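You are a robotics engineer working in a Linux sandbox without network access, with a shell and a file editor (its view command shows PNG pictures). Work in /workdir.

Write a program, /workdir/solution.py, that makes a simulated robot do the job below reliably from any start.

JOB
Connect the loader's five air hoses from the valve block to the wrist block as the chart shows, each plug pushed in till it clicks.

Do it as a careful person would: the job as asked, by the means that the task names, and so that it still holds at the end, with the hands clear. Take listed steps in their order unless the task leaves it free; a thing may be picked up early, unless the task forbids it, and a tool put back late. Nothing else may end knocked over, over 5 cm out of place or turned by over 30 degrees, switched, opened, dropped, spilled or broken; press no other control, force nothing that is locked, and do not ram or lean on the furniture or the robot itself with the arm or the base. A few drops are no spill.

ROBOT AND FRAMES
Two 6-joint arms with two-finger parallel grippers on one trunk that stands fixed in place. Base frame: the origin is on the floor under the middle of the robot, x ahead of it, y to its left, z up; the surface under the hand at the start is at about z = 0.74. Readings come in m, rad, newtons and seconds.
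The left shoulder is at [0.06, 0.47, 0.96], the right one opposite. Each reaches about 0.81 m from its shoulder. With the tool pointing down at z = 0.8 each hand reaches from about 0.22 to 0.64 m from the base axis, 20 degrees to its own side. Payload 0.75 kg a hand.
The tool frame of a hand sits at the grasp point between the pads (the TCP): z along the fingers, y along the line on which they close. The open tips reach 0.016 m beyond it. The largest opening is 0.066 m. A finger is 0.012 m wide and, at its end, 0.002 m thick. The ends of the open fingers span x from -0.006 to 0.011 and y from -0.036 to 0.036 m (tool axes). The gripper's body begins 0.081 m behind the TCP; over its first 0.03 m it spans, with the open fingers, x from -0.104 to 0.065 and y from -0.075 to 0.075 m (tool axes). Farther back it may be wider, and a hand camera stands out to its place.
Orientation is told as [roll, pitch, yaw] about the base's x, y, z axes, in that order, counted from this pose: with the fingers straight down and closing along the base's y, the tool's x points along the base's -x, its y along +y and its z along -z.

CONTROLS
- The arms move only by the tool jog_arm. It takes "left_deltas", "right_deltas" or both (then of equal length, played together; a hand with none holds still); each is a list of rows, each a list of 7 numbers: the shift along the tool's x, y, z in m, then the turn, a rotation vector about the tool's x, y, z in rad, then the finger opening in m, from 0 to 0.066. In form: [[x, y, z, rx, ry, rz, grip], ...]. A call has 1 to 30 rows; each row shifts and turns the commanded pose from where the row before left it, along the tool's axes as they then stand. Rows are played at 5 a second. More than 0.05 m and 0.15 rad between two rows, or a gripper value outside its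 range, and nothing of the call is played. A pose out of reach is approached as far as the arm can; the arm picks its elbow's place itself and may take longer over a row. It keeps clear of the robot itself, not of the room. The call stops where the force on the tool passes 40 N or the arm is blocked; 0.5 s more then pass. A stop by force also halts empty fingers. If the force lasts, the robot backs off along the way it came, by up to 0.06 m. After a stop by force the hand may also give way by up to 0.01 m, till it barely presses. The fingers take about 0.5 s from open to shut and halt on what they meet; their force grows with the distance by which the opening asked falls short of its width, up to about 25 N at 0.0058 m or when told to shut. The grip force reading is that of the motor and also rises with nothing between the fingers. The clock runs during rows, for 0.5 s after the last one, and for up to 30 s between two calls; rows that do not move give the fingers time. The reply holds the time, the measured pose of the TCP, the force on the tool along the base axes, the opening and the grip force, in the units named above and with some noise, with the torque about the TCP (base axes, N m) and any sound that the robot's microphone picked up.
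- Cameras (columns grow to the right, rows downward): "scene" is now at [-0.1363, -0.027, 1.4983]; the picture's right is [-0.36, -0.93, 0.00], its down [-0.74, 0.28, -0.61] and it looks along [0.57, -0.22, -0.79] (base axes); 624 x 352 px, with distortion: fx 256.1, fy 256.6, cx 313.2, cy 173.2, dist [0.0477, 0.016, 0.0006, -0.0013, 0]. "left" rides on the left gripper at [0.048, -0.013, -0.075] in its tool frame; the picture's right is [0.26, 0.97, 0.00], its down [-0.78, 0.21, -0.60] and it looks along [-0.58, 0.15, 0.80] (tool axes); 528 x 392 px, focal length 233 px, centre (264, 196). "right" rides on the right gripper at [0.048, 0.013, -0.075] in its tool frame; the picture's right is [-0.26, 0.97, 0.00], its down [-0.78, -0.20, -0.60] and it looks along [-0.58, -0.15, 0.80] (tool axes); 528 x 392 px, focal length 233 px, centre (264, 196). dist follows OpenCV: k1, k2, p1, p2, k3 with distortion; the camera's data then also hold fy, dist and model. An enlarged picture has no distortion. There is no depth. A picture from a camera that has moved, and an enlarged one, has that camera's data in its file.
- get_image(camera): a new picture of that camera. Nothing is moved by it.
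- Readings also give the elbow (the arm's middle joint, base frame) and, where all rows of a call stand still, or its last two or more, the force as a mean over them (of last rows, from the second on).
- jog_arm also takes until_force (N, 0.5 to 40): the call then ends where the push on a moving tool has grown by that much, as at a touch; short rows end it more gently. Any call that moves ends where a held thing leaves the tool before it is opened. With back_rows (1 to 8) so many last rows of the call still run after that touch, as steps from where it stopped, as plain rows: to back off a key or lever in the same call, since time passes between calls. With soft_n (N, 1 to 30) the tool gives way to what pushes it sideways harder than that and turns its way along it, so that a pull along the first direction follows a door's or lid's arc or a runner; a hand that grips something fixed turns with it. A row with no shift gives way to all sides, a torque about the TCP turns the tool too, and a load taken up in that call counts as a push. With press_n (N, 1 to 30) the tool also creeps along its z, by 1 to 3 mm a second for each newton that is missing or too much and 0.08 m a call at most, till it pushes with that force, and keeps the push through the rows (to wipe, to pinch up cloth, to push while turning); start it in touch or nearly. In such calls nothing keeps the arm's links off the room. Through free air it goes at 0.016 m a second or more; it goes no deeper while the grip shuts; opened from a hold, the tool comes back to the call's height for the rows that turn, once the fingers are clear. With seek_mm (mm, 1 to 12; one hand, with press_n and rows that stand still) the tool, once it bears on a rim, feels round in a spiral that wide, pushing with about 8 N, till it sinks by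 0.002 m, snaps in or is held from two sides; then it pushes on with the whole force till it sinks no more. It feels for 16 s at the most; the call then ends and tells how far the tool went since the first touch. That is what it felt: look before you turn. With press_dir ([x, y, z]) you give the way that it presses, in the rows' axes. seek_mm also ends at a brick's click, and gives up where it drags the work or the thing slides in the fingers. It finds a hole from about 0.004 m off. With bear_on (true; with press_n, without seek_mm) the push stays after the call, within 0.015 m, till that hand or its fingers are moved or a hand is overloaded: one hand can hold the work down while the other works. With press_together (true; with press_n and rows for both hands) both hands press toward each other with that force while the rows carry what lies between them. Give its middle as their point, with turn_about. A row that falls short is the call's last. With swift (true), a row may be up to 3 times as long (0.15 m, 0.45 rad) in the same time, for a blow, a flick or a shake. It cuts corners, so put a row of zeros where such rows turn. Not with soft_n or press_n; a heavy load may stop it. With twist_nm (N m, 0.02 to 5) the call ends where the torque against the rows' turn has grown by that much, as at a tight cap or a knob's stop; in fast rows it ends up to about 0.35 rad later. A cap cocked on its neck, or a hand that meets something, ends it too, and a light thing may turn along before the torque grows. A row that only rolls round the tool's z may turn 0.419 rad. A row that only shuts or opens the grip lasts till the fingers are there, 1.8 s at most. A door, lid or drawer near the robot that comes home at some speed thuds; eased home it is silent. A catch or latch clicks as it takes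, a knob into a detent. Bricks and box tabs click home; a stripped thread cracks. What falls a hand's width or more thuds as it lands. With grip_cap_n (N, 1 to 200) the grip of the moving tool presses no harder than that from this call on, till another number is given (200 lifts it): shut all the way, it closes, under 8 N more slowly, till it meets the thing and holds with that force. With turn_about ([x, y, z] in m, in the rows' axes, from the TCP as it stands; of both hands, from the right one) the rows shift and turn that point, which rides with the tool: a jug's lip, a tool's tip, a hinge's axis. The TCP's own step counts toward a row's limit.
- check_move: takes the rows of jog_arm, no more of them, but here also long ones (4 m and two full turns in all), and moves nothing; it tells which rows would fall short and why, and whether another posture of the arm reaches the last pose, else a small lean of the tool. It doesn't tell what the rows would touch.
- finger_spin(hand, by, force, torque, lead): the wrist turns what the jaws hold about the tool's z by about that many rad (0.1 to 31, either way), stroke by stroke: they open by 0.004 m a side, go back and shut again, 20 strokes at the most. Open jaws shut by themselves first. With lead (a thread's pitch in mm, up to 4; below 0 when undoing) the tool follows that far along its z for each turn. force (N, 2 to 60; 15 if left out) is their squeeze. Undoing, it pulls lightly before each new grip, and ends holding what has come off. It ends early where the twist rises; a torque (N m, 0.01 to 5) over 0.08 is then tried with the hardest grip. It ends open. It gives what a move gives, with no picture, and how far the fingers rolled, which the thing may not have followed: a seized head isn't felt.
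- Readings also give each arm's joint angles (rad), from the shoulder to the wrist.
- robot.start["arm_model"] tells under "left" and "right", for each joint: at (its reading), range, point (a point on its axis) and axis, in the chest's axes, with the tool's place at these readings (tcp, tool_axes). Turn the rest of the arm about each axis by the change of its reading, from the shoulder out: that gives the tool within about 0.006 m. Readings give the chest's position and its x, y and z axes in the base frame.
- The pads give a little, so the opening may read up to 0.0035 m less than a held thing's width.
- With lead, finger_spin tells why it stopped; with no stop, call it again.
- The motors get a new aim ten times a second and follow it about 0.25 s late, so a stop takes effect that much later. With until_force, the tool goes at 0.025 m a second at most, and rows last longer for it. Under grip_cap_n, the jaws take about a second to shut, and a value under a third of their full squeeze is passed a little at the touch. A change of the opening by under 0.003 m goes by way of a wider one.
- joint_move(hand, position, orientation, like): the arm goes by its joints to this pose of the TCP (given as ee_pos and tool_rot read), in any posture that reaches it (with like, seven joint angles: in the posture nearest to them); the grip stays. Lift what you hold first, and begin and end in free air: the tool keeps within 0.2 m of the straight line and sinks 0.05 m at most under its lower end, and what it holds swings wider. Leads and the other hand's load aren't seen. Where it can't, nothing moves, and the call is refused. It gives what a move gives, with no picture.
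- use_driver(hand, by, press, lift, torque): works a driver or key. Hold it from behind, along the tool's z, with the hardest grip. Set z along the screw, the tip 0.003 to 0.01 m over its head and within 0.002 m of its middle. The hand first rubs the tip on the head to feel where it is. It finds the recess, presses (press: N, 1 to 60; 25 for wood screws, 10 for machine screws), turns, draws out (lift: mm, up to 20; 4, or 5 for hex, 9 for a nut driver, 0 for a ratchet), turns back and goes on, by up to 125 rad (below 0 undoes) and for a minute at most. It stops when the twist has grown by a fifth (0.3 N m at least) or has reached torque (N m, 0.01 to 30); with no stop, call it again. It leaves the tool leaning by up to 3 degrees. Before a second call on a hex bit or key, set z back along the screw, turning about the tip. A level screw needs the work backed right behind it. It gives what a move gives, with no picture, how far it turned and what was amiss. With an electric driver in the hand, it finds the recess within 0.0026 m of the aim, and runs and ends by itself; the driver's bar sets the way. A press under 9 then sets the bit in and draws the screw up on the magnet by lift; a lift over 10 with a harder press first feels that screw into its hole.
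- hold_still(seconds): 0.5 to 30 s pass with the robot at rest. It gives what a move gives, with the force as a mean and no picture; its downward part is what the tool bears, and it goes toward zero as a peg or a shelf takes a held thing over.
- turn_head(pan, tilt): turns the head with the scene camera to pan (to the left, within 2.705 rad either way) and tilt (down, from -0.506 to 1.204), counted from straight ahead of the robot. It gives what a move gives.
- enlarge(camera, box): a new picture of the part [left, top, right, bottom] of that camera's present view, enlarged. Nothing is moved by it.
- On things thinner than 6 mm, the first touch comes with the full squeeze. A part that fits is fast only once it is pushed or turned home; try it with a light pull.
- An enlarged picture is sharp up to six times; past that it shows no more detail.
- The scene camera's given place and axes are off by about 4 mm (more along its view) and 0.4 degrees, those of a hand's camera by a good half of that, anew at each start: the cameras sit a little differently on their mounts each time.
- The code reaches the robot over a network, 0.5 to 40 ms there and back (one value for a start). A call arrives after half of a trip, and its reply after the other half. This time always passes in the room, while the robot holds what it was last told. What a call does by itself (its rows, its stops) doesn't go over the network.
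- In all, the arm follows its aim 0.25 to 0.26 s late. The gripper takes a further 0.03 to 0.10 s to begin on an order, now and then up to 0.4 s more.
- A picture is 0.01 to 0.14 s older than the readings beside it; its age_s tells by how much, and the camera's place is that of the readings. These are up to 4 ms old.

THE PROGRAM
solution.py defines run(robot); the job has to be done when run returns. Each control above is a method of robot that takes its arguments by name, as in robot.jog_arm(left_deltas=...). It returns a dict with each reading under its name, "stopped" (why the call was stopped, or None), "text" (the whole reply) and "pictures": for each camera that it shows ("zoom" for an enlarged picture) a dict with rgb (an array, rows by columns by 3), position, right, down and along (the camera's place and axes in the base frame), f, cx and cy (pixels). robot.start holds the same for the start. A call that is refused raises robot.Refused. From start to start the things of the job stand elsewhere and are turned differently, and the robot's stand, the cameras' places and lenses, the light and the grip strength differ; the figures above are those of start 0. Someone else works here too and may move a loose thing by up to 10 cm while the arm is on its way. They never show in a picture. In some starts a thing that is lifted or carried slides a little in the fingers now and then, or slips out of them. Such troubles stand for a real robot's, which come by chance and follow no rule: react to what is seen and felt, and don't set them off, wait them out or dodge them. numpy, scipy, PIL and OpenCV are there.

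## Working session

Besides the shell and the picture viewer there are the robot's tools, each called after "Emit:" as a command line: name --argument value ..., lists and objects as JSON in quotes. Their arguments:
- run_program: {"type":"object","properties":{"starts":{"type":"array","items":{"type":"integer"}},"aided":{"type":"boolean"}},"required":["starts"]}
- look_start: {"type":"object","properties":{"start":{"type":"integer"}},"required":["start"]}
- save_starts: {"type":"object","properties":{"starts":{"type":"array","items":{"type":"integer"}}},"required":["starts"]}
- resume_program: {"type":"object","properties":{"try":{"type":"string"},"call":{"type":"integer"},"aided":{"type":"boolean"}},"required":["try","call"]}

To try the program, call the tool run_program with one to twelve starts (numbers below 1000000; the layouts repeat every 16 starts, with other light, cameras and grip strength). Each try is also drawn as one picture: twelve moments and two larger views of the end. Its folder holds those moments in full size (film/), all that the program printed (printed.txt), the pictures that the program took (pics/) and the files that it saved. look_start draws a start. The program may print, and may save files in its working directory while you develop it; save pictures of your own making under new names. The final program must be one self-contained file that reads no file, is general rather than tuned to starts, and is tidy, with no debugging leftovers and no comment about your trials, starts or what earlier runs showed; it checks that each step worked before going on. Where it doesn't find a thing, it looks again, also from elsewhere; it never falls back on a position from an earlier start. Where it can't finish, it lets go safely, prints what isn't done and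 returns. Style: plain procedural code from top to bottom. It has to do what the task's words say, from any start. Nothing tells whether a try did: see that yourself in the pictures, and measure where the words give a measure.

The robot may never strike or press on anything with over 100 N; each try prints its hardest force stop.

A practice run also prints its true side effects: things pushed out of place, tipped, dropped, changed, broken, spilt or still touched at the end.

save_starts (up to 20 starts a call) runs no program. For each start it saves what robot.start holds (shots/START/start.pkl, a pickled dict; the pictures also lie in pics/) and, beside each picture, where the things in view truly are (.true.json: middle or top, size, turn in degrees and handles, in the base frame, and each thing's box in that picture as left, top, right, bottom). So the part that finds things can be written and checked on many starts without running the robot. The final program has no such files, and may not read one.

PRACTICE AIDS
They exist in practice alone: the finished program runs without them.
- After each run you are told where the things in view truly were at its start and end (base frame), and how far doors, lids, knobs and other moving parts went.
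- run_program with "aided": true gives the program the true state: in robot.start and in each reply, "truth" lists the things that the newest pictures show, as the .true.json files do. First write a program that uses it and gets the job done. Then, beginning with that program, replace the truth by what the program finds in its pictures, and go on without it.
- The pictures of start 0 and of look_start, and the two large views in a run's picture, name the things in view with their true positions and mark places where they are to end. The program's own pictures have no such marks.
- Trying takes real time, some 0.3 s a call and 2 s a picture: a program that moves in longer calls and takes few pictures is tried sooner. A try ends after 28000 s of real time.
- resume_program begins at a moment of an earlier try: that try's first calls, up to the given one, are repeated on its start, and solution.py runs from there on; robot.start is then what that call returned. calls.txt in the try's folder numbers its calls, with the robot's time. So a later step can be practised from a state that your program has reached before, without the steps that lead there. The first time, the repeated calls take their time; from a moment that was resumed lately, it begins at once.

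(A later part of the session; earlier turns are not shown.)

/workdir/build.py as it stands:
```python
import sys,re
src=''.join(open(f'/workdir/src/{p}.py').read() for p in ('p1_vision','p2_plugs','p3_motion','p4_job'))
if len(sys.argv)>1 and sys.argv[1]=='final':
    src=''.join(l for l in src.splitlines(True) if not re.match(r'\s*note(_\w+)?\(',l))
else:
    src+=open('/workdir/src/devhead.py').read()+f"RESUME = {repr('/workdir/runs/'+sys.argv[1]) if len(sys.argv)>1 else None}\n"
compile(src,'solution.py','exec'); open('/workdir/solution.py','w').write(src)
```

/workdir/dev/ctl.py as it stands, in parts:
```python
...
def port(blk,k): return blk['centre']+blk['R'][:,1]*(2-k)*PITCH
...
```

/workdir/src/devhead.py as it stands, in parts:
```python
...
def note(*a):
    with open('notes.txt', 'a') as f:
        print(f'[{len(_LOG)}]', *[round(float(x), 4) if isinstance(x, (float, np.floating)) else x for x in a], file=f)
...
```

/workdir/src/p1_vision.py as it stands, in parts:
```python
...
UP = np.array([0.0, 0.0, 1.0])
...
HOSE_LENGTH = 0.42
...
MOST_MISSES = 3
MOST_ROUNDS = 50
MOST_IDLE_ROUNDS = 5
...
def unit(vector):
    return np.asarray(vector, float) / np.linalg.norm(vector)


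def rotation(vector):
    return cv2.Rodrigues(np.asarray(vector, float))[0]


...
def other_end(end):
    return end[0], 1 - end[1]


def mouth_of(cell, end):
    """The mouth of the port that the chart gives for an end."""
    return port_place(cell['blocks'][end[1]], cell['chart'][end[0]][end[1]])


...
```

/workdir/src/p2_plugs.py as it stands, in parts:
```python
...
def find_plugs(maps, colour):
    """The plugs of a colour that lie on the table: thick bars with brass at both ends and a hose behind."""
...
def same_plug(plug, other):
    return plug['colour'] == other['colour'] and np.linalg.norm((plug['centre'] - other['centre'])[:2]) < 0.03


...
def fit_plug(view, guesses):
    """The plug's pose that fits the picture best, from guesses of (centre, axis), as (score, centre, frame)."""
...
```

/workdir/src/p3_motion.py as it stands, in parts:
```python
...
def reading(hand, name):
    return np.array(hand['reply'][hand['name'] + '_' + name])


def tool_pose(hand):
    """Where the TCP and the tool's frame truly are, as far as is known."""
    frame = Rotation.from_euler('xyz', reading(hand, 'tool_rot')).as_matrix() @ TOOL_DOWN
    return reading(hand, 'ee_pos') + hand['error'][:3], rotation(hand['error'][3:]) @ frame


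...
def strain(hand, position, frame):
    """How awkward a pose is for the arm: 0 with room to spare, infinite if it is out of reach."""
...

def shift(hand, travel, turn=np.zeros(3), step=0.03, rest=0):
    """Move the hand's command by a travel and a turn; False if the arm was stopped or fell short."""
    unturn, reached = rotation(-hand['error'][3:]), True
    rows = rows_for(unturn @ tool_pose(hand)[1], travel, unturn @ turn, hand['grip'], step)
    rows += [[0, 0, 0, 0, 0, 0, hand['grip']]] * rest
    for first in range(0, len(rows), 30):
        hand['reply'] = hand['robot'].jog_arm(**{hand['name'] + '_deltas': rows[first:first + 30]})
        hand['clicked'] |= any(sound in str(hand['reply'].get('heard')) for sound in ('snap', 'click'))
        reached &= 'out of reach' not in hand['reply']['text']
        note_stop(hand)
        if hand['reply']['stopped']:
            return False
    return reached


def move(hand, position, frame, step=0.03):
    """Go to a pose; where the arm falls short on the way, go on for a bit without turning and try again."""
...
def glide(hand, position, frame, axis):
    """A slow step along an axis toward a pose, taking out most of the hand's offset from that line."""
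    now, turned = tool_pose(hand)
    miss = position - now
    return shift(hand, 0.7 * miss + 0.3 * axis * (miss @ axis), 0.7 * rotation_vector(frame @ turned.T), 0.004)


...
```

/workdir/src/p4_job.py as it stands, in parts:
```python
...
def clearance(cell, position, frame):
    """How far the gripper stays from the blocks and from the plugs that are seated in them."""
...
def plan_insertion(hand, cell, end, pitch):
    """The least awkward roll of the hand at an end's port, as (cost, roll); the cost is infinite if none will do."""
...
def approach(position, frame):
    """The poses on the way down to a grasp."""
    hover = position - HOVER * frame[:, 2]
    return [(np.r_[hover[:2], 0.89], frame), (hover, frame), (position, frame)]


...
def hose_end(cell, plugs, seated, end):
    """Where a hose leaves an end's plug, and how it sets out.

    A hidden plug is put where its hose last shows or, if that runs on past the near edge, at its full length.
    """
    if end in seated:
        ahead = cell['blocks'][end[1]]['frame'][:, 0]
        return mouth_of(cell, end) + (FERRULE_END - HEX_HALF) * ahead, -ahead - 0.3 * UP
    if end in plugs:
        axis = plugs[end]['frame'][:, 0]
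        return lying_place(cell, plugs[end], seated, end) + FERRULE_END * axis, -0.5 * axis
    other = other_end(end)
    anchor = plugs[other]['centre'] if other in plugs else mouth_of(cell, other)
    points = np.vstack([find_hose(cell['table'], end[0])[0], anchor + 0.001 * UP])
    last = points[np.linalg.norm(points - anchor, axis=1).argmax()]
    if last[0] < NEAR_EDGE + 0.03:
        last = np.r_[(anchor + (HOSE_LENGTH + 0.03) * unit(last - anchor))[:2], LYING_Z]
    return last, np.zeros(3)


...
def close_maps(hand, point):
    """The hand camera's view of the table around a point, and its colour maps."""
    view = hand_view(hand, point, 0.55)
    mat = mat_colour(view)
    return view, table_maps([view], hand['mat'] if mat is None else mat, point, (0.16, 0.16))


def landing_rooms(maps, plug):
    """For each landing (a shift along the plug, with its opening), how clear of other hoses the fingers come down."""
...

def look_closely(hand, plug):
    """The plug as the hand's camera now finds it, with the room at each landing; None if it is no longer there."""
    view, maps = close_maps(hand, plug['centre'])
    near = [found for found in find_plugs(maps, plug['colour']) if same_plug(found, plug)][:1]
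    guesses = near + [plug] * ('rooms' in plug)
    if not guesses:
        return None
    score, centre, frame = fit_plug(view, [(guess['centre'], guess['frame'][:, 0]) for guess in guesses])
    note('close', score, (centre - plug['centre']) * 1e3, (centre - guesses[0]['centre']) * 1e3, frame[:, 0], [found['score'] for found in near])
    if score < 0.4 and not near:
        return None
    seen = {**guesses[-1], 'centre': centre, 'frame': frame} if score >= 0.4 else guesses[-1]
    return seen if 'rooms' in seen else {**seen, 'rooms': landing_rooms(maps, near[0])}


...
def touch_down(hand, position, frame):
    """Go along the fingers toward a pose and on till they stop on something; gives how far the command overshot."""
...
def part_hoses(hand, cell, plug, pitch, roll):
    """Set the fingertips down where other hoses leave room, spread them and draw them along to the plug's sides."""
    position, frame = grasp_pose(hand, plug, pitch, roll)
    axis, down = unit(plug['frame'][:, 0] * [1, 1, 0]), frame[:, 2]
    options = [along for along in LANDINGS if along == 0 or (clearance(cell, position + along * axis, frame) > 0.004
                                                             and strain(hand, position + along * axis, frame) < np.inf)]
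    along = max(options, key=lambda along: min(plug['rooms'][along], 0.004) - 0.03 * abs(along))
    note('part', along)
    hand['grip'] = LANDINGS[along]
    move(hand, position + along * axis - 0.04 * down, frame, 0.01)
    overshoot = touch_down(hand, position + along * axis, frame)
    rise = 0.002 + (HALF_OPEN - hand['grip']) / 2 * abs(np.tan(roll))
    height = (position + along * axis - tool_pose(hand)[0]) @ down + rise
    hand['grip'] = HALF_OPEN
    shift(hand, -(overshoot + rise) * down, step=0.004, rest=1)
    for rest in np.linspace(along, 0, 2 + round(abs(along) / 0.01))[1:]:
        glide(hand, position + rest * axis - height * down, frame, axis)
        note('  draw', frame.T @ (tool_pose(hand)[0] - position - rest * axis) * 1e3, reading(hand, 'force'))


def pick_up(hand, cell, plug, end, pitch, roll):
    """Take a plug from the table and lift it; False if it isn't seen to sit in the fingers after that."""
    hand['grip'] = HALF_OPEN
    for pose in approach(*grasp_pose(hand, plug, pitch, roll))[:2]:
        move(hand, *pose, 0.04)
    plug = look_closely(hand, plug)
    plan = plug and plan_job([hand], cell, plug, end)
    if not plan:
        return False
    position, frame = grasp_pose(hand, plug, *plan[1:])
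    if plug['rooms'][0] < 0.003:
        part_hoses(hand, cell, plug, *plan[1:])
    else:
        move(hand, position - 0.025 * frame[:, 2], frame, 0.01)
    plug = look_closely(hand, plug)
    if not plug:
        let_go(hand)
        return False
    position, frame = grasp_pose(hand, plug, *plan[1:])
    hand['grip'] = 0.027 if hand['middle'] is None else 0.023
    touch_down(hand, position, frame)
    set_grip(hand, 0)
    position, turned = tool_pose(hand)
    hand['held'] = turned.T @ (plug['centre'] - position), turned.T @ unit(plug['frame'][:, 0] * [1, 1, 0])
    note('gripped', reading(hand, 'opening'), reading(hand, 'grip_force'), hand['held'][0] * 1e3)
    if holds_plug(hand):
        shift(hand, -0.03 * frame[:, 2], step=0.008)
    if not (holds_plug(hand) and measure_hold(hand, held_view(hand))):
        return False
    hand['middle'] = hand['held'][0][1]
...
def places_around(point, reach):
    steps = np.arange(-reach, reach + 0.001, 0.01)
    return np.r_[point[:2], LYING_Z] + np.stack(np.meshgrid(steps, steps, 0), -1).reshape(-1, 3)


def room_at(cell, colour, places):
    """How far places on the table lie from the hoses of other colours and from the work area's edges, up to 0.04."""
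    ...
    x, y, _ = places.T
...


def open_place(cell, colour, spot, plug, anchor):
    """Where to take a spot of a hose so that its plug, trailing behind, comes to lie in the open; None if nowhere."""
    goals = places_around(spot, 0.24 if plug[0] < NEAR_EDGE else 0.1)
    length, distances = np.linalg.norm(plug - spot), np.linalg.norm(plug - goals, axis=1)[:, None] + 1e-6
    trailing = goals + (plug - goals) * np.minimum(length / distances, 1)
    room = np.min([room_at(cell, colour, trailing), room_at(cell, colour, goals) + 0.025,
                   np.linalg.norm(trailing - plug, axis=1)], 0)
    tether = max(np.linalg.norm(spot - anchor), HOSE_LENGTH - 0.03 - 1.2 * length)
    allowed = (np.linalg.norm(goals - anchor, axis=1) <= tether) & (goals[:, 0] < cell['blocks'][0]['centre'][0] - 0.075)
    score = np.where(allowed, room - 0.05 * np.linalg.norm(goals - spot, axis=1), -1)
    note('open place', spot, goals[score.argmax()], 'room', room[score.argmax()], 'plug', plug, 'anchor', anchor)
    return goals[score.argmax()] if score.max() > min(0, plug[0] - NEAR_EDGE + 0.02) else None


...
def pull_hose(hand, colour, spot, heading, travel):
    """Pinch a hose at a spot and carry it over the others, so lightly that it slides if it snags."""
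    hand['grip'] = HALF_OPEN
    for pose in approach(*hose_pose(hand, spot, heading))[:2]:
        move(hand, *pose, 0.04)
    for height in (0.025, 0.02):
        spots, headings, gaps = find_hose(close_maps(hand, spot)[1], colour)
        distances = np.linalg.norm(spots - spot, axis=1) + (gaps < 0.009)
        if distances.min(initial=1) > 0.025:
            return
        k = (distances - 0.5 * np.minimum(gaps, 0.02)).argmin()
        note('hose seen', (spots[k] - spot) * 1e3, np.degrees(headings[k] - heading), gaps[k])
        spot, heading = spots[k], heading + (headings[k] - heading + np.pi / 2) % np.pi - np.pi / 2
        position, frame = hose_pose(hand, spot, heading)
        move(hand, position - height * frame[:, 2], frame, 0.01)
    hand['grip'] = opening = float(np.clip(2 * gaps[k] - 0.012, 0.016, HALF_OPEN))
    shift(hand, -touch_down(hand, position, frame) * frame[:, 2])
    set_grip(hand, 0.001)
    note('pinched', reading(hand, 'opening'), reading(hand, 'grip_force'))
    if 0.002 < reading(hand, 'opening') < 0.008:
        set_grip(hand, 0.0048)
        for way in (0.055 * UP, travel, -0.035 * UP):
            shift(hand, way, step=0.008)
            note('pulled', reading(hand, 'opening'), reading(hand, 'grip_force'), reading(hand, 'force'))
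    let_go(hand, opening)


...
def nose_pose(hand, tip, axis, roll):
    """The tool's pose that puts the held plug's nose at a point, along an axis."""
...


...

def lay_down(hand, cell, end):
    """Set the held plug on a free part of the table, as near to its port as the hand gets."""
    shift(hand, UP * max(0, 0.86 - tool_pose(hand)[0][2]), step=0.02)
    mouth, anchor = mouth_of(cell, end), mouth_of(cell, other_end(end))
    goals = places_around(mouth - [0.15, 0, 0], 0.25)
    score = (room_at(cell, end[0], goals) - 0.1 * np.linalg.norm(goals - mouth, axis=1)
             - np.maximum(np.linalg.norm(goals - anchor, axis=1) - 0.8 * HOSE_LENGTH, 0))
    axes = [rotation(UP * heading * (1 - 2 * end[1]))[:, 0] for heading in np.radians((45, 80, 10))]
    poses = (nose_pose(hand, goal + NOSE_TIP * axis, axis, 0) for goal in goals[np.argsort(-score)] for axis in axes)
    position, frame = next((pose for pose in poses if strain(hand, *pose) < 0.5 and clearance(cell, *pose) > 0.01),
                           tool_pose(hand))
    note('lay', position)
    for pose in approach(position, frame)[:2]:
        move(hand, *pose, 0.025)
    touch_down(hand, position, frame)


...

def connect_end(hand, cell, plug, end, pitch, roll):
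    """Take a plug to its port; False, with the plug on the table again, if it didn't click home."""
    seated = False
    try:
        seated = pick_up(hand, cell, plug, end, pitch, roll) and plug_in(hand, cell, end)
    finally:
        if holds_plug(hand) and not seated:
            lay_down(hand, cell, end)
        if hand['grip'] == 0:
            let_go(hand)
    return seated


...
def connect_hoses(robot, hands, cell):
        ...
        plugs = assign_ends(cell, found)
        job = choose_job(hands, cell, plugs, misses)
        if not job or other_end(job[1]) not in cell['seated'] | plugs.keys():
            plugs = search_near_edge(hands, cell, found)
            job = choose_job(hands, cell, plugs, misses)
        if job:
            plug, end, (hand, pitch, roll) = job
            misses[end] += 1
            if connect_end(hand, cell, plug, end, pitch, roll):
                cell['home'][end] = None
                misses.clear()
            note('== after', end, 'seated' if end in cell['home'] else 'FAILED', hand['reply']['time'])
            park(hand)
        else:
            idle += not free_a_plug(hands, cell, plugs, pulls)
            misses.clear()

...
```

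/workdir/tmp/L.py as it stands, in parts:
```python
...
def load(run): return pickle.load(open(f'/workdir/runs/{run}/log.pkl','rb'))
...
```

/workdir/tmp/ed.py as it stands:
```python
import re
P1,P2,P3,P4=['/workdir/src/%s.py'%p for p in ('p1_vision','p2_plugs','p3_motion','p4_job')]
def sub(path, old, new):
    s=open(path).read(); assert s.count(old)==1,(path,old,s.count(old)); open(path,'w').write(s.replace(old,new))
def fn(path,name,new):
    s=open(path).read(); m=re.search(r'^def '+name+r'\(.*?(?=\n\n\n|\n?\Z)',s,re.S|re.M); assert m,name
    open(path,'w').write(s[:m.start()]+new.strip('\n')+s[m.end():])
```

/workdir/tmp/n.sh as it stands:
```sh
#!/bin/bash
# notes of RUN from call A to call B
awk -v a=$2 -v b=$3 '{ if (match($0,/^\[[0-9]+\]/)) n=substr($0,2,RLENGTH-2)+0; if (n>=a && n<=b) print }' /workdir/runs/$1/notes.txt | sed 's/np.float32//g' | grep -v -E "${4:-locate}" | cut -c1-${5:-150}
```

Emit:
resume_program --try "026_start30" --call 598

```text
start 30: the program ran to its end; ended at 635 s after 5 calls; force stops 0; side effects: ah green hose is still touched; picture: runs/027_start30/film.png
truly, at the start (base frame, m): green air hose middle [0.244, -0.059, 0.744]; green hose plug middle [0.252, 0.172, 0.748], turned 67.0 degrees; green hose plug middle [0.237, -0.29, 0.748], turned 104.0 degrees; blue air hose middle [0.286, -0.084, 0.744]; blue hose plug middle [0.288, 0.147, 0.748], turned 92.0 degrees; blue hose plug middle [0.285, -0.315, 0.748], turned 94.0 degrees; white air hose middle [0.33, -0.06, 0.744]; white hose plug middle [0.33, 0.171, 0.748], turned 62.0 degrees; white hose plug middle [0.33, -0.291, 0.748], turned 110.0 degrees; red air hose middle [0.445, -0.16, 0.743]; red hose plug middle [0.458, 0.071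, 0.748], turned 39.0 degrees; red hose plug middle [0.437, -0.391, 0.748], turned 94.0 degrees; yellow air hose middle [0.471, -0.057, 0.744]; yellow hose plug middle [0.469, 0.174, 0.748], turned 99.0 degrees; yellow hose plug middle [0.467, -0.288, 0.748], turned 100.0 degrees
truly, at the end (base frame, m): green air hose middle [0.284, -0.298, 0.753]; green hose plug middle [0.504, -0.288, 0.785], turned -90.0 degrees; blue air hose middle [0.416, 0.006, 0.774]; blue hose plug middle [0.504, 0.168, 0.785], turned -89.0 degrees; blue hose plug middle [0.504, -0.156, 0.785], turned 83.0 degrees; white air hose middle [0.39, -0.101, 0.763]; white hose plug middle [0.504, -0.008, 0.785], turned -91.0 degrees; white hose plug middle [0.504, -0.2, 0.785], turned -91.0 degrees; red air hose middle [0.397, 0.006, 0.762]; red hose plug middle [0.504, 0.124, 0.785], turned -103.0 degrees; red hose plug middle [0.504, -0.112, 0.785], turned 174.0 degrees; yellow air hose middle [0.419, -0.082, 0.767]; yellow hose plug middle [0.504, 0.08, 0.785], turned 90.0 degrees; yellow hose plug middle [0.504, -0.244, 0.785], turned 90.0 degrees; new cartridge middle [0.385, -0.5, 0.77], turned 90.0 degrees; clogged cartridge middle [0.415, -0.64, 0.818], turned 90.0 degrees
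0.0045 0.0053 0.0 [-3.0, -2.7, 2.2]
0.001 0.001 32.8 [-3.7, -1.8, 0.6]
```

View /workdir/runs/027_start30/p.png

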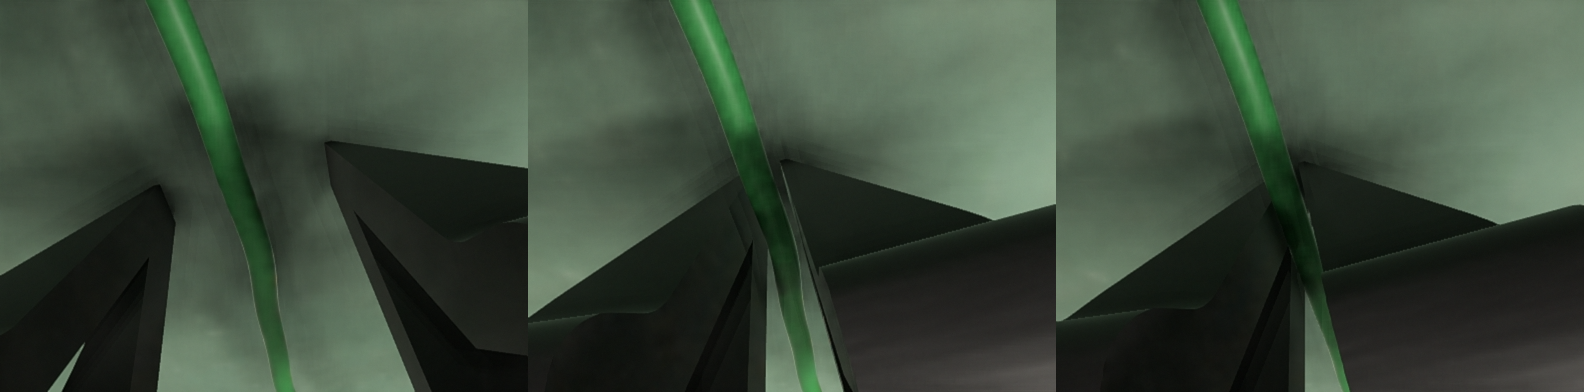

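```bash
cd /workdir; cat > solution.py <<'E'
import cv2, numpy as np
from scipy.spatial.transform import Rotation
def run(robot):
    def show(tag,r):
        print(tag,r['right_opening'],r['right_grip_force'],r['right_force'],[t['centre'] for t in r.get('truth') or [] if t['name']=='green hose plug' and t['centre'][0]<0.5])
    r=robot.jog_arm(right_deltas=[[0,0,0,0,0,0,0]]*3,grip_cap_n=6); show('shut',r)
    r=robot.jog_arm(right_deltas=[[0,0,0,0,0,0,0]]*3); show('shut',r)
    for way in ([0,0,0.055],[0.057,0.077,0],[0.057,0.077,0],[0.057,0.077,0],[0,0,-0.035]):
        F=Rotation.from_euler('xyz',r['right_tool_rot']).as_matrix()@np.diag([-1,1,-1.]); n=int(np.linalg.norm(way)/0.008)
        r=robot.jog_arm(right_deltas=[[*(F.T@way/n),0,0,0,0]]*n); show(way,robot.get_image(camera='right') | r)
    r=robot.jog_arm(right_deltas=[[0,0,0,0,0,0,0.03]]*3+[[0,0,-0.02,0,0,0,0.03]]*4,grip_cap_n=200); show('open',robot.get_image(camera='scene'))
E
```

```text
(no output)
```

Emit:
resume_program --try "026_start30" --call 598 --aided true

```text
start 30: the program crashed; ended at 651 s after 14 calls; force stops 0; side effects: none; picture: runs/028_start30/film.png
truly, at the start (base frame, m): green air hose middle [0.244, -0.059, 0.744]; green hose plug middle [0.252, 0.172, 0.748], turned 67.0 degrees; green hose plug middle [0.237, -0.29, 0.748], turned 104.0 degrees; blue air hose middle [0.286, -0.084, 0.744]; blue hose plug middle [0.288, 0.147, 0.748], turned 92.0 degrees; blue hose plug middle [0.285, -0.315, 0.748], turned 94.0 degrees; white air hose middle [0.33, -0.06, 0.744]; white hose plug middle [0.33, 0.171, 0.748], turned 62.0 degrees; white hose plug middle [0.33, -0.291, 0.748], turned 110.0 degrees; red air hose middle [0.445, -0.16, 0.743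]; red hose plug middle [0.458, 0.071, 0.748], turned 39.0 degrees; red hose plug middle [0.437, -0.391, 0.748], turned 94.0 degrees; yellow air hose middle [0.471, -0.057, 0.744]; yellow hose plug middle [0.469, 0.174, 0.748], turned 99.0 degrees; yellow hose plug middle [0.467, -0.288, 0.748], turned 100.0 degrees
truly, at the end (base frame, m): green air hose middle [0.403, -0.152, 0.776]; green hose plug middle [0.503, -0.287, 0.785], turned -92.0 degrees; green hose plug middle [0.238, -0.146, 0.748], turned 127.0 degrees; blue air hose middle [0.416, 0.006, 0.773]; blue hose plug middle [0.504, 0.168, 0.785], turned -89.0 degrees; blue hose plug middle [0.504, -0.156, 0.785], turned 84.0 degrees; white air hose middle [0.39, -0.101, 0.763]; white hose plug middle [0.504, -0.2, 0.785], turned -91.0 degrees; red air hose middle [0.397, 0.005, 0.762]; red hose plug middle [0.504, 0.124, 0.785], turned -102.0 degrees; red hose plug middle [0.504, -0.112, 0.785], turned 178.0 degrees; yellow air hose middle [0.419, -0.082, 0.765]; yellow hose plug middle [0.504, 0.08, 0.785], turned 90.0 degrees; yellow hose plug middle [0.504, -0.244, 0.785], turned 90.0 degrees; hose chart middle [0.724, -0.136, 0.873], turned -83.0 degrees; new cartridge middle [0.385, -0.5, 0.77], turned 90.0 degrees
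shut 0.002 10.0 [-1.9, -0.4, 0.3] []
shut 0.002 10.5 [-2.1, -1.1, 0.6] []
[0, 0, 0.055] 0.002 10.6 [0.4, -1.0, -4.4] []
[0.057, 0.077, 0] 0.002 10.9 [-4.1, -4.5, 0.6] []
[0.057, 0.077, 0] 0.0019 10.8 [-4.6, -5.4, 1.8] []
[0.057, 0.077, 0] 0.0022 11.3 [-6.9, -10.5, 0.8] []
[0, 0, -0.035] 0.0022 11.1 [-2.7, -6.6, 2.4] []
Traceback (most recent call last):
  File "solution.py", line 11, in run
    r=robot.jog_arm(right_deltas=[[0,0,0,0,0,0,0.03]]*3+[[0,0,-0.02,0,0,0,0.03]]*4,grip_cap_n=200); show('open',robot.get_image(camera='scene'))
                                                                                                    ~~~~^^^^^^^^^^^^^^^^^^^^^^^^^^^^^^^^^^^^^^^^
  File "solution.py", line 5, in show
    print(tag,r['right_opening'],r['right_grip_force'],r['right_force'],[t['centre'] for t in r.get('truth') or [] if t['name']=='green hose plug' and t['centre'][0]<0.5])
              ~^^^^^^^^^^^^^^^^^
KeyError: 'right_opening'
```

```bash
cd /workdir/tmp; cat > e3.py <<'E'
from ed import *
sub(P3,"def shift(hand, travel, turn=np.zeros(3), step=0.03, rest=0):","def shift(hand, travel, turn=np.zeros(3), step=0.03, rest=0, **options):")
sub(P3,"rows[first:first + 30]})","rows[first:first + 30]}, **options)")
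fn(P3,'set_grip','''
def set_grip(hand, opening, **options):
    hand['grip'] = opening
    shift(hand, np.zeros(3), rest=2, **options)
''')
sub(P4,'''    set_grip(hand, 0.001)
''','''    set_grip(hand, 0, grip_cap_n=4)
''')
sub(P4,'''    if 0.002 < reading(hand, 'opening') < 0.008:
        set_grip(hand, 0.0048)
''','''    if 0.001 < reading(hand, 'opening') < 0.008:
''')
sub(P4,"    let_go(hand, opening)\n","    let_go(hand, opening, grip_cap_n=200)\n")
fn(P4,'let_go','''
def let_go(hand, opening=0.026, **options):
    set_grip(hand, opening, **options)
    shift(hand, -0.05 * tool_pose(hand)[1][:, 2], step=0.012)
''')
sub(P4,'''    tether = max(np.linalg.norm(spot - anchor), HOSE_LENGTH - 0.03 - 1.2 * length)
''','''    travels = np.linalg.norm(goals - spot, axis=1)
    tether = np.maximum(np.linalg.norm(spot - anchor) - 0.1 * travels, HOSE_LENGTH - 0.03 - 1.2 * length)
''')
sub(P4,"room - 0.05 * np.linalg.norm(goals - spot, axis=1), -1)","room - 0.05 * travels, -1)")
E
python3 e3.py; cd ..; sed -i 's/^MOST_ROUNDS = 50/MOST_ROUNDS = 7/' src/p1_vision.py; python3 build.py 025_start30/state_545.pkl; sed -i 's/^MOST_ROUNDS = 7$/MOST_ROUNDS = 50/' src/p1_vision.py
```

```text
(no output)
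```

Emit:
resume_program --try "025_start30" --call 545 --aided true

```text
start 30: the program ran to its end; ended at 817 s after 233 calls; force stops 0; side effects: none; picture: runs/029_start30/film.png
truly, at the start (base frame, m): green air hose middle [0.244, -0.059, 0.744]; green hose plug middle [0.252, 0.172, 0.748], turned 67.0 degrees; green hose plug middle [0.237, -0.29, 0.748], turned 104.0 degrees; blue air hose middle [0.286, -0.084, 0.744]; blue hose plug middle [0.288, 0.147, 0.748], turned 92.0 degrees; blue hose plug middle [0.285, -0.315, 0.748], turned 94.0 degrees; white air hose middle [0.33, -0.06, 0.744]; white hose plug middle [0.33, 0.171, 0.748], turned 62.0 degrees; white hose plug middle [0.33, -0.291, 0.748], turned 110.0 degrees; red air hose middle [0.445, -0.16, 0.743]; red hose plug middle [0.458, 0.071, 0.748], turned 39.0 degrees; red hose plug middle [0.437, -0.391, 0.748], turned 94.0 degrees; yellow air hose middle [0.471, -0.057, 0.744]; yellow hose plug middle [0.469, 0.174, 0.748], turned 99.0 degrees; yellow hose plug middle [0.467, -0.288, 0.748], turned 100.0 degrees
truly, at the end (base frame, m): green air hose middle [0.304, -0.227, 0.762]; green hose plug middle [0.504, -0.288, 0.785], turned -90.0 degrees; blue air hose middle [0.416, 0.006, 0.774]; blue hose plug middle [0.504, 0.168, 0.785], turned -89.0 degrees; blue hose plug middle [0.504, -0.156, 0.785], turned 107.0 degrees; white air hose middle [0.39, -0.101, 0.763]; white hose plug middle [0.504, -0.008, 0.785], turned -91.0 degrees; white hose plug middle [0.504, -0.2, 0.785], turned -91.0 degrees; red air hose middle [0.397, 0.006, 0.762]; red hose plug middle [0.504, 0.124, 0.785], turned -102.0 degrees; red hose plug middle [0.504, -0.112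, 0.785], turned 174.0 degrees; yellow air hose middle [0.419, -0.082, 0.766]; yellow hose plug middle [0.504, 0.08, 0.785], turned 90.0 degrees; yellow hose plug middle [0.504, -0.244, 0.785], turned 90.0 degrees; clamp nut middle [0.415, -0.64, 0.87], turned -90.0 degrees; new cartridge middle [0.385, -0.5, 0.77], turned 90.0 degrees
calls 233 real 315 seated 0 failed 0 stops 0
```

```bash
cd /workdir; tmp/n.sh 029_start30 22 240 'locate|ring |glide|push|ports|touch|check|open pl|hose seen|plugs' 150 | sed 's/array//g; s/np.float64//g' | cut -c1-130 | head -30;  cat > tmp/tr.py <<'E'
import pickle,sys
log=pickle.load(open(f'/workdir/runs/{sys.argv[1]}/log.pkl','rb')); last=None
for n,(name,k,rep) in enumerate(log,1):
    if int(sys.argv[3])<=n<=int(sys.argv[4]):
        m=[t['centre'] for t in rep.get('truth') or [] if t['name']==sys.argv[2]+' hose plug' and t['centre'][0]<0.5]
        if m and (last is None or len(m)!=len(last) or max(abs(a-b) for p,q in zip(m,last) for a,b in zip(p,q))>0.015): print(n,m,end='; '); last=m
E
python3 tmp/tr.py 029_start30 green 20 240
```

```text
[22]   eased [11.293  0.472  1.557] [-8.3 -2.2  6. ]
[41] pull ('green', 0) right (([ 0.266, -0.304,  0.748]), (0.0), ([0.17, 0.17, 0.  ]))
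[54] pinched 0.0019 13.7
[55] pulled 0.0019 13.6 [-0.9 -1.2 -5.8]
[57] pulled 0.0019 13.8 [-6.1 -5.9  0.8]
[58] pulled 0.0019 14.3 [ 0.  -0.9  3.5]
[79] pull ('green', 0) right (([ 0.266, -0.212,  0.748]), (0.0), ([ 0.17, -0.12,  0.  ]))
[92] pinched 0.0001 4.3
[113] pull ('green', 0) right (([ 0.266, -0.212,  0.748]), (0.0), ([ 0.17, -0.12,  0.  ]))
[126] pinched 0.0 31.4
[147] pull ('green', 0) right (([ 0.266, -0.212,  0.748]), (0.0), ([ 0.17, -0.12,  0.  ]))
[161] pinched 0.0155 4.2
[182] pull ('green', 0) right (([ 0.266, -0.212,  0.748]), (0.0), ([ 0.17, -0.12,  0.  ]))
[195] pinched 0.0006 3.2
[216] pull ('green', 0) right (([ 0.266, -0.212,  0.748]), (0.0), ([ 0.17, -0.12,  0.  ]))
[229] pinched 0.0 10.3
```

```bash
cd /workdir; tmp/n.sh 029_start30 79 92 'locate|check' 100 | cut -c1-90; python3 - <<'E'
import pickle,cv2,numpy as np,glob
log=pickle.load(open('/workdir/runs/029_start30/log.pkl','rb'))
I=[(n,name,k.get('camera')) for n,(name,k,r) in enumerate(log,1) if 'view' in r and 58<n<95]; print(I)
ims=[cv2.imread(f'/workdir/runs/029_start30/v{n:04d}.png') for n,name,c in I if c=='right']
cv2.imwrite('/workdir/tmp/a.png',np.hstack(ims[:3]))
E
```

```text
[79] pull ('green', 0) right (array([ 0.266, -0.212,  0.748]), np.float64(0.0), array([ 0.
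[82] hose seen [0. 8. 0.] 6.0 0.1
[84] hose seen [0. 0. 0.] 0.0 0.1
[86]   touch [  2.597  -3.461 -10.116] [-1.9 -3.2  1.8]
[87]   touch [ 0.699 -0.19  -7.253] [-3.  -3.   3.1]
[88]   touch [-0.785 -0.1   -3.955] [-2.4 -3.   3.1]
[89]   touch [-0.7   -0.032 -1.636] [-2.5 -3.1  3. ]
[90]   touch [-0.7    0.345 -0.215] [-4.6 -5.2 11.9]
[92] pinched 0.0001 4.3
[(63, 'enlarge', 'scene'), (64, 'enlarge', 'scene'), (65, 'enlarge', 'scene'), (66, 'enlarge', 'scene'), (68, 'get_image', 'left'), (71, 'get_image', 'left'), (74, 'get_image', 'right'), (82, 'enlarge', 'right'), (84, 'enlarge', 'right')]
```

View /workdir/tmp/a.png

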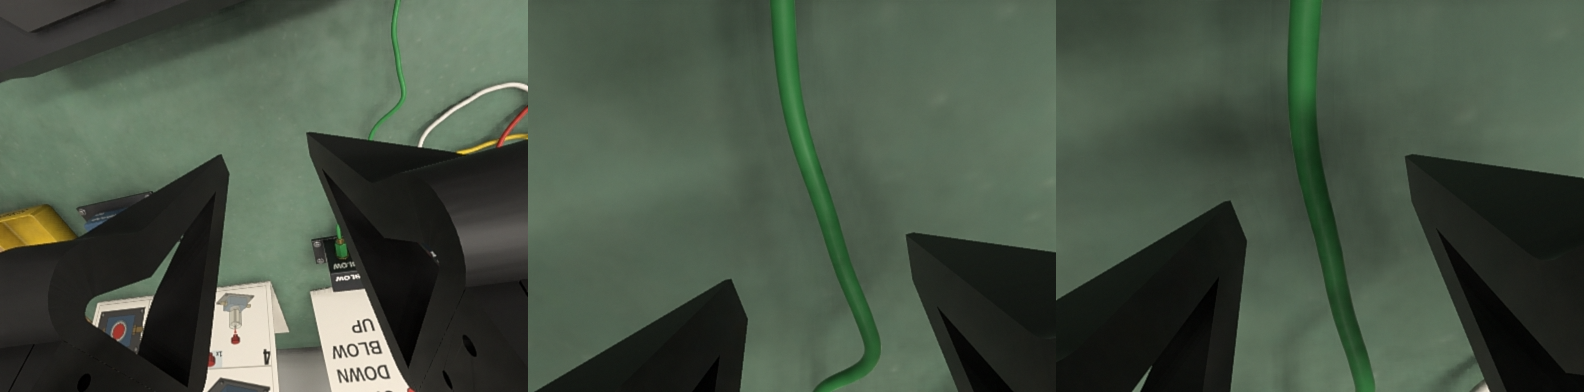

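```bash
cd /workdir/tmp; cat > e4.py <<'E'
from ed import *
s=open(P4).read(); a=s.index("    set_grip(hand, 0, grip_cap_n=4)\n"); b=s.index("    let_go(hand, opening, grip_cap_n=200)\n")
s=s[:a]+'''    for height in (0, 0.003, 0.015, 0.027):
        if height:
            set_grip(hand, opening, grip_cap_n=200)
            glide(hand, position + height * UP, frame, UP)
        set_grip(hand, 0, grip_cap_n=4)
        note('pinched', reading(hand, 'opening'), reading(hand, 'grip_force'))
        if 0.001 < reading(hand, 'opening') < 0.008:
            for way in (0.055 * UP, travel + 0.055 * UP, travel + 0.015 * UP):
                move(hand, position + way, frame, 0.008)
                note('pulled', reading(hand, 'opening'), reading(hand, 'grip_force'), reading(hand, 'force'))
            break
'''+s[b:]
s=s.replace("(HOSE_LENGTH + 0.03) * unit(last - anchor)","(HOSE_LENGTH + 0.06) * unit(last - anchor)")
s=s.replace("np.linalg.norm(spot - anchor) - 0.1 * travels","np.linalg.norm(spot - anchor) - 0.03 * travels")
open(P4,'w').write(s)
E
python3 e4.py; cd ..; sed -i 's/^MOST_ROUNDS = 50/MOST_ROUNDS = 7/' src/p1_vision.py; python3 build.py 025_start30/state_545.pkl; sed -i 's/^MOST_ROUNDS = 7$/MOST_ROUNDS = 50/' src/p1_vision.py
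```

```text
(no output)
```

Emit:
resume_program --try "025_start30" --call 545 --aided true

```text
start 30: the program ran to its end; ended at 829 s after 229 calls; force stops 1, the hardest at 40 N; side effects: none; picture: runs/030_start30/film.png
truly, at the start (base frame, m): green air hose middle [0.244, -0.059, 0.744]; green hose plug middle [0.252, 0.172, 0.748], turned 67.0 degrees; green hose plug middle [0.237, -0.29, 0.748], turned 104.0 degrees; blue air hose middle [0.286, -0.084, 0.744]; blue hose plug middle [0.288, 0.147, 0.748], turned 92.0 degrees; blue hose plug middle [0.285, -0.315, 0.748], turned 94.0 degrees; white air hose middle [0.33, -0.06, 0.744]; white hose plug middle [0.33, 0.171, 0.748], turned 62.0 degrees; white hose plug middle [0.33, -0.291, 0.748], turned 110.0 degrees; red air hose middle [0.445, -0.16, 0.743]; red hose plug middle [0.458, 0.071, 0.748], turned 39.0 degrees; red hose plug middle [0.437, -0.391, 0.748], turned 94.0 degrees; yellow air hose middle [0.471, -0.057, 0.744]; yellow hose plug middle [0.469, 0.174, 0.748], turned 99.0 degrees; yellow hose plug middle [0.467, -0.288, 0.748], turned 100.0 degrees
truly, at the end (base frame, m): green air hose middle [0.362, -0.2, 0.762]; green hose plug middle [0.504, -0.288, 0.785], turned -92.0 degrees; green hose plug middle [0.36, -0.149, 0.75], turned -129.0 degrees; blue air hose middle [0.415, 0.008, 0.773]; blue hose plug middle [0.504, 0.168, 0.785], turned -88.0 degrees; blue hose plug middle [0.504, -0.156, 0.785], turned 93.0 degrees; white air hose middle [0.39, -0.105, 0.763]; white hose plug middle [0.504, -0.008, 0.785], turned -85.0 degrees; white hose plug middle [0.504, -0.2, 0.785], turned -91.0 degrees; red air hose middle [0.397, 0.007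, 0.762]; red hose plug middle [0.504, 0.124, 0.785], turned -97.0 degrees; red hose plug middle [0.504, -0.112, 0.785], turned 179.0 degrees; yellow air hose middle [0.419, -0.081, 0.766]; yellow hose plug middle [0.504, 0.08, 0.785], turned 90.0 degrees; yellow hose plug middle [0.504, -0.244, 0.785], turned 90.0 degrees; clamp nut middle [0.415, -0.64, 0.87], turned -90.0 degrees
calls 229 real 414 seated 0 failed 4 stops 2
```

```bash
cd /workdir; tmp/n.sh 030_start30 22 300 'locate|ring |glide|push|ports|touch|check|open pl|hose seen|plugs|hold|well|sight|error|rooms' 150 | sed 's/array//g; s/np.float64//g' | cut -c1-110 | head -40; python3 tmp/tr.py 030_start30 green 20 300
```

```text
[40] pull ('green', 0) right (([ 0.266, -0.304,  0.748]), (0.0), ([0.17, 0.22, 0.  ]))
[53] pinched 0.0024 7.2
[54] pulled 0.0025 3.9 [ 0.5 -0.5 -5.8]
[56] pulled 0.0026 4.3 [-7.1 -9.8  0.5]
[57] pulled 0.0027 4.8 [-2.1 -5.5  3. ]
     ('green', 0) [ 0.243 -0.148] -152 rank -0.17
[66] plan ('green', 0) left pitch 26.0 roll 16.0 cost 0.8954
[69] close 0.5921 [-11.355 -10.088   3.97 ] [7.645 7.912 3.97 ] [-0.864 -0.504 -0.006] [(0.8627881)]
[70] plan ('green', 0) left pitch 26.0 roll 16.0 cost 0.9081
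[72] close 0.5819 [4.131 0.879 2.561] [ 8.131 11.879  6.531] [-0.858 -0.513 -0.026] [(0.79245925)]
[77] gripped 0.0144 32.8 [-2.413 -0.309 19.37 ]
[79] insert ('green', 0) roll -8.0 0.0795
[90] lay [ 0.284 -0.034  0.765]
[105] == after ('green', 0) FAILED 702.4
     ('green', 0) [ 0.23 -0.12] -76 rank 1.02
[119] plan ('green', 0) left pitch 26.0 roll -16.0 cost 0.8032
[122] close 0.4409 [-3.783 -5.99   3.306] [ 0.217 10.01   3.306] [ 0.151 -0.987 -0.056] [(0.8667759)]
[129] plan ('green', 0) left pitch 26.0 roll -16.0 cost 0.7264
[131] close 0.3966 [  3.722 -15.681  -0.946] [-1.278  7.319  2.36 ] [ 0.482 -0.875  0.039] [(0.7559762)]
[136] gripped 0.0001 26.4 [ 0.427 -0.027 21.906]
[138] == after ('green', 0) FAILED 723.8
[156] pull ('green', 0) right (([ 0.25 , -0.128,  0.748]), (5.864306286700947), ([ 0.18, -0.03,  0.  ]))
[169] pinched 0.0044 5.2
[170] pulled 0.0044 5.1 [ 0.4 -1.3 -4.5]
[171] pulled 0.0044 4.9 [-5.6 -5.   0.9]
[172] pulled 0.0044 4.9 [ 0.1 -0.1  2.1]
     ('green', 0) [ 0.363 -0.15 ] -72 rank 0.70
[181] plan ('green', 0) right pitch 26.0 roll 0.0 cost 1.4243
[184] close 0.5054 [-3.536  4.207  2.833] [-0.536  6.207  2.833] [ 0.229 -0.972  0.048] [(0.9196743)]
[185] plan ('green', 0) right pitch 26.0 roll 0.0 cost 1.4243
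[185] part -0.04
[196]   draw [ 3.483  0.786 -5.036] [4.2 7.6 4.5]
[197]   draw [ 4.759 -1.576 -5.769] [3.7 9.9 3.2]
[198]   draw [ 1.78  -2.417 -4.094] [3.4 9.5 2. ]
[199]   draw [ 0.476 -1.758 -3.569] [3.9 9.6 1.1]
[200]   draw [ 0.383 -0.073 -3.524] [1.8 7.2 0.7]
[201] close 0.3006 [-2.887 -4.257  3.121] [-2.887 -4.257  3.121] [ 0.227 -0.971  0.079] []
[203] == after ('green', 0) FAILED 796.0
     ('green', 0) [ 0.372 -0.168] -60 rank 1.04
[210] plan ('green', 0) right pitch 26.0 roll 0.0 cost 1.4243
64 [[0.238, -0.154, 0.748]]; 80 [[0.278, -0.105, 0.849]]; 81 [[0.454, 0.036, 0.872]]; 83 [[0.454, 0.035, 0.787]]; 87 [[0.475, 0.037, 0.786]]; 90 [[0.479, 0.041, 0.827]]; 91 [[0.28, -0.037, 0.889]]; 92 [[0.276, -0.042, 0.804]]; 94 [[0.277, -0.041, 0.789]]; 96 [[0.285, -0.033, 0.772]]; 99 [[0.294, -0.035, 0.756]]; 105 [[0.257, -0.107, 0.751]]; 106 [[0.228, -0.125, 0.75]]; 132 [[0.23, -0.142, 0.751]]; 138 [[0.221, -0.164, 0.752]]; 171 [[0.373, -0.16, 0.758]]; 195 [[0.357, -0.158, 0.752]]; 199 [[0.364, -0.182, 0.753]]; 215 [[0.362, -0.147, 0.748]]; 
```

```bash
cd /workdir; tmp/n.sh 030_start30 186 230 'locate|ring |glide|push|ports|check|open pl|hose seen|plugs|hold|well|sight|error|draw' 150 | sed 's/array//g; s/np.float64//g' | cut -c1-120 | head -40; python3 - <<'E'
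import pickle,cv2,numpy as np,glob
ims=[cv2.imread(f'/workdir/runs/030_start30/v{n:04d}.png') for n in (184,201,213)]
cv2.imwrite('/workdir/tmp/a.png',cv2.resize(np.hstack(ims),None,fx=0.8,fy=0.8))
E
```

```text
[187]   touch [  3.289  -0.178 -31.532] [ 0.  -0.5  2.9]
[188]   touch [  2.964  -1.434 -23.029] [0.8 1.9 1.5]
[189]   touch [  0.407   0.723 -16.33 ] [1.8 2.2 1. ]
[190]   touch [-0.325  0.24  -9.186] [1.1 1.4 1.8]
[191]   touch [ 0.421  0.125 -6.546] [-0.4  1.6  2.6]
[192]   touch [ 0.248 -0.196 -3.792] [1.8 2.  3.4]
[193]   touch [ 0.426  0.021 -3.544] [-0.2  2.1  5.7]
[194]   touch [ 0.318  0.05  -3.047] [1.7 6.8 9.7]
[201] close 0.3006 [-2.887 -4.257  3.121] [-2.887 -4.257  3.121] [ 0.227 -0.971  0.079] []
[203] == after ('green', 0) FAILED 796.0
     ('green', 0) [ 0.372 -0.168] -60 rank 1.04
[210] plan ('green', 0) right pitch 26.0 roll 0.0 cost 1.4243
[213] close 0.2938 [ -4.014 -12.44   -5.031] [-0.014  2.56  -5.031] [-0.31   0.951 -0.019] [(0.8276922)]
[213] rooms [ 0.908  0.     0.273  2.914  7.438  5.048 15.116]
[214] plan ('green', 0) right pitch 26.0 roll 0.0 cost 1.4243
[214] part -0.026
[215] STOP right stopped in row 4 (right hand): the held thing left the tool; the commanded pose is now the measured one
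[216]   touch [-27.605   2.315  -4.262] [-4.2 -3.2  2.6]
[217]   touch [-9.082  1.249 -1.614] [-4.4 -2.2  2.5]
[218]   touch [-5.574  0.79   0.68 ] [-8.  -2.1  6.6]
[219]   touch [-5.038  0.247  0.419] [-10.7  -5.1  17.3]
[220] STOP right stopped in row 1 (right hand): the force on the tool passed its limit at 40 N (the readings are from af
[225] close 0.2341 [6.374 3.228 3.558] [6.374 3.228 3.558] [-0.339  0.941 -0.02 ] []
[227] == after ('green', 0) FAILED 823.9
```

View /workdir/tmp/a.png

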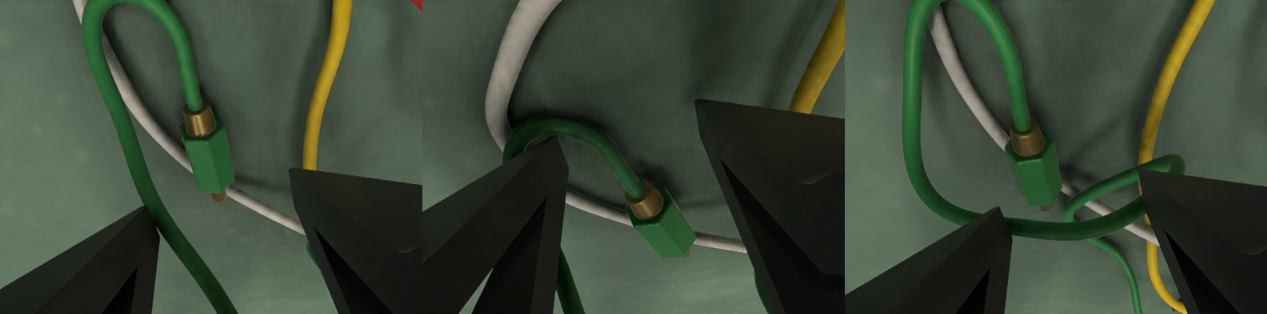

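```bash
cd /workdir/tmp; cat > e5.py <<'E'
from ed import *
fn(P4,'lay_down','''
def lay_down(hand, cell, plug, end):
    """Set the held plug on a free part of the table: near where it lay or, for the other hand, toward its port."""
    shift(hand, UP * max(0, 0.86 - tool_pose(hand)[0][2]), step=0.02)
    target = mouth_of(cell, end)
    axes = [rotation(UP * heading * (1 - 2 * end[1]))[:, 0] for heading in np.radians((80, 45, 10))]
    if plan_insertion(hand, cell, end, PITCHES[0])[0] < np.inf:
        target, axes = plug['centre'], [plug['frame'][:, 0]] + axes
    goals = places_around(target, 0.3)
    score = (room_at(cell, end[0], goals) - 0.1 * np.linalg.norm(goals - target, axis=1)
             - np.maximum(np.linalg.norm(goals - mouth_of(cell, other_end(end)), axis=1) - 0.85 * HOSE_LENGTH, 0))
    poses = (nose_pose(hand, goal + NOSE_TIP * axis, axis, 0) for goal in goals[np.argsort(-score)] for axis in axes)
    position, frame = next((pose for pose in poses if strain(hand, *pose) < 0.5 and clearance(cell, *pose) > 0.01),
                           tool_pose(hand))
    note('lay', position)
    for pose in approach(position, frame)[:2]:
        move(hand, *pose, 0.025)
    touch_down(hand, position, frame)
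''')
fn(P4,'look_closely','''
def look_closely(hand, plug):
    """The plug as the hand's camera now finds it, with the room at each landing; None if it doesn't show there."""
    view, maps = close_maps(hand, plug['centre'])
    near = [found for found in find_plugs(maps, plug['colour']) if same_plug(found, plug)][:1]
    guesses = near + [plug] * ('rooms' in plug)
    if not guesses:
        return None
    score, centre, frame = fit_plug(view, [(guess['centre'], guess['frame'][:, 0]) for guess in guesses])
    note('close', score, (centre - plug['centre']) * 1e3, (centre - guesses[0]['centre']) * 1e3, frame[:, 0], [found['score'] for found in near])
    seen = {**guesses[-1], 'centre': centre, 'frame': frame} if score > (0.33 if near else 0.4) else guesses[-1]
    return seen if 'rooms' in seen else {**seen, 'rooms': landing_rooms(maps, near[0])}
''')
sub(P4,'''    if not plug:
        let_go(hand)
        return False
''','')
sub(P4,"def pick_up(hand, cell, plug, end, pitch, roll):","def pick_up(hand, cell, plug, end, pitch, roll, parting):")
sub(P4,"    if plug['rooms'][0] < 0.003:\n","    if parting and plug['rooms'][0] < 0.003:\n")
sub(P4,"def connect_end(hand, cell, plug, end, pitch, roll):","def connect_end(hand, cell, plug, end, pitch, roll, parting):")
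sub(P4,"pick_up(hand, cell, plug, end, pitch, roll) and","pick_up(hand, cell, plug, end, pitch, roll, parting) and")
sub(P4,"            lay_down(hand, cell, end)\n","            lay_down(hand, cell, plug, end)\n")
sub(P4,"if connect_end(hand, cell, plug, end, pitch, roll):","if connect_end(hand, cell, plug, end, pitch, roll, parting=misses[end] != 2):")
sub(P4,'''    hand['grip'] = LANDINGS[along]
    move(hand, position + along * axis - 0.04 * down, frame, 0.01)
''','''    move(hand, position + along * axis - 0.045 * down, frame, 0.01)
    hand['grip'] = LANDINGS[along]
''')
E
python3 e5.py; cd ..; python3 build.py
```

```text
(no output)
```

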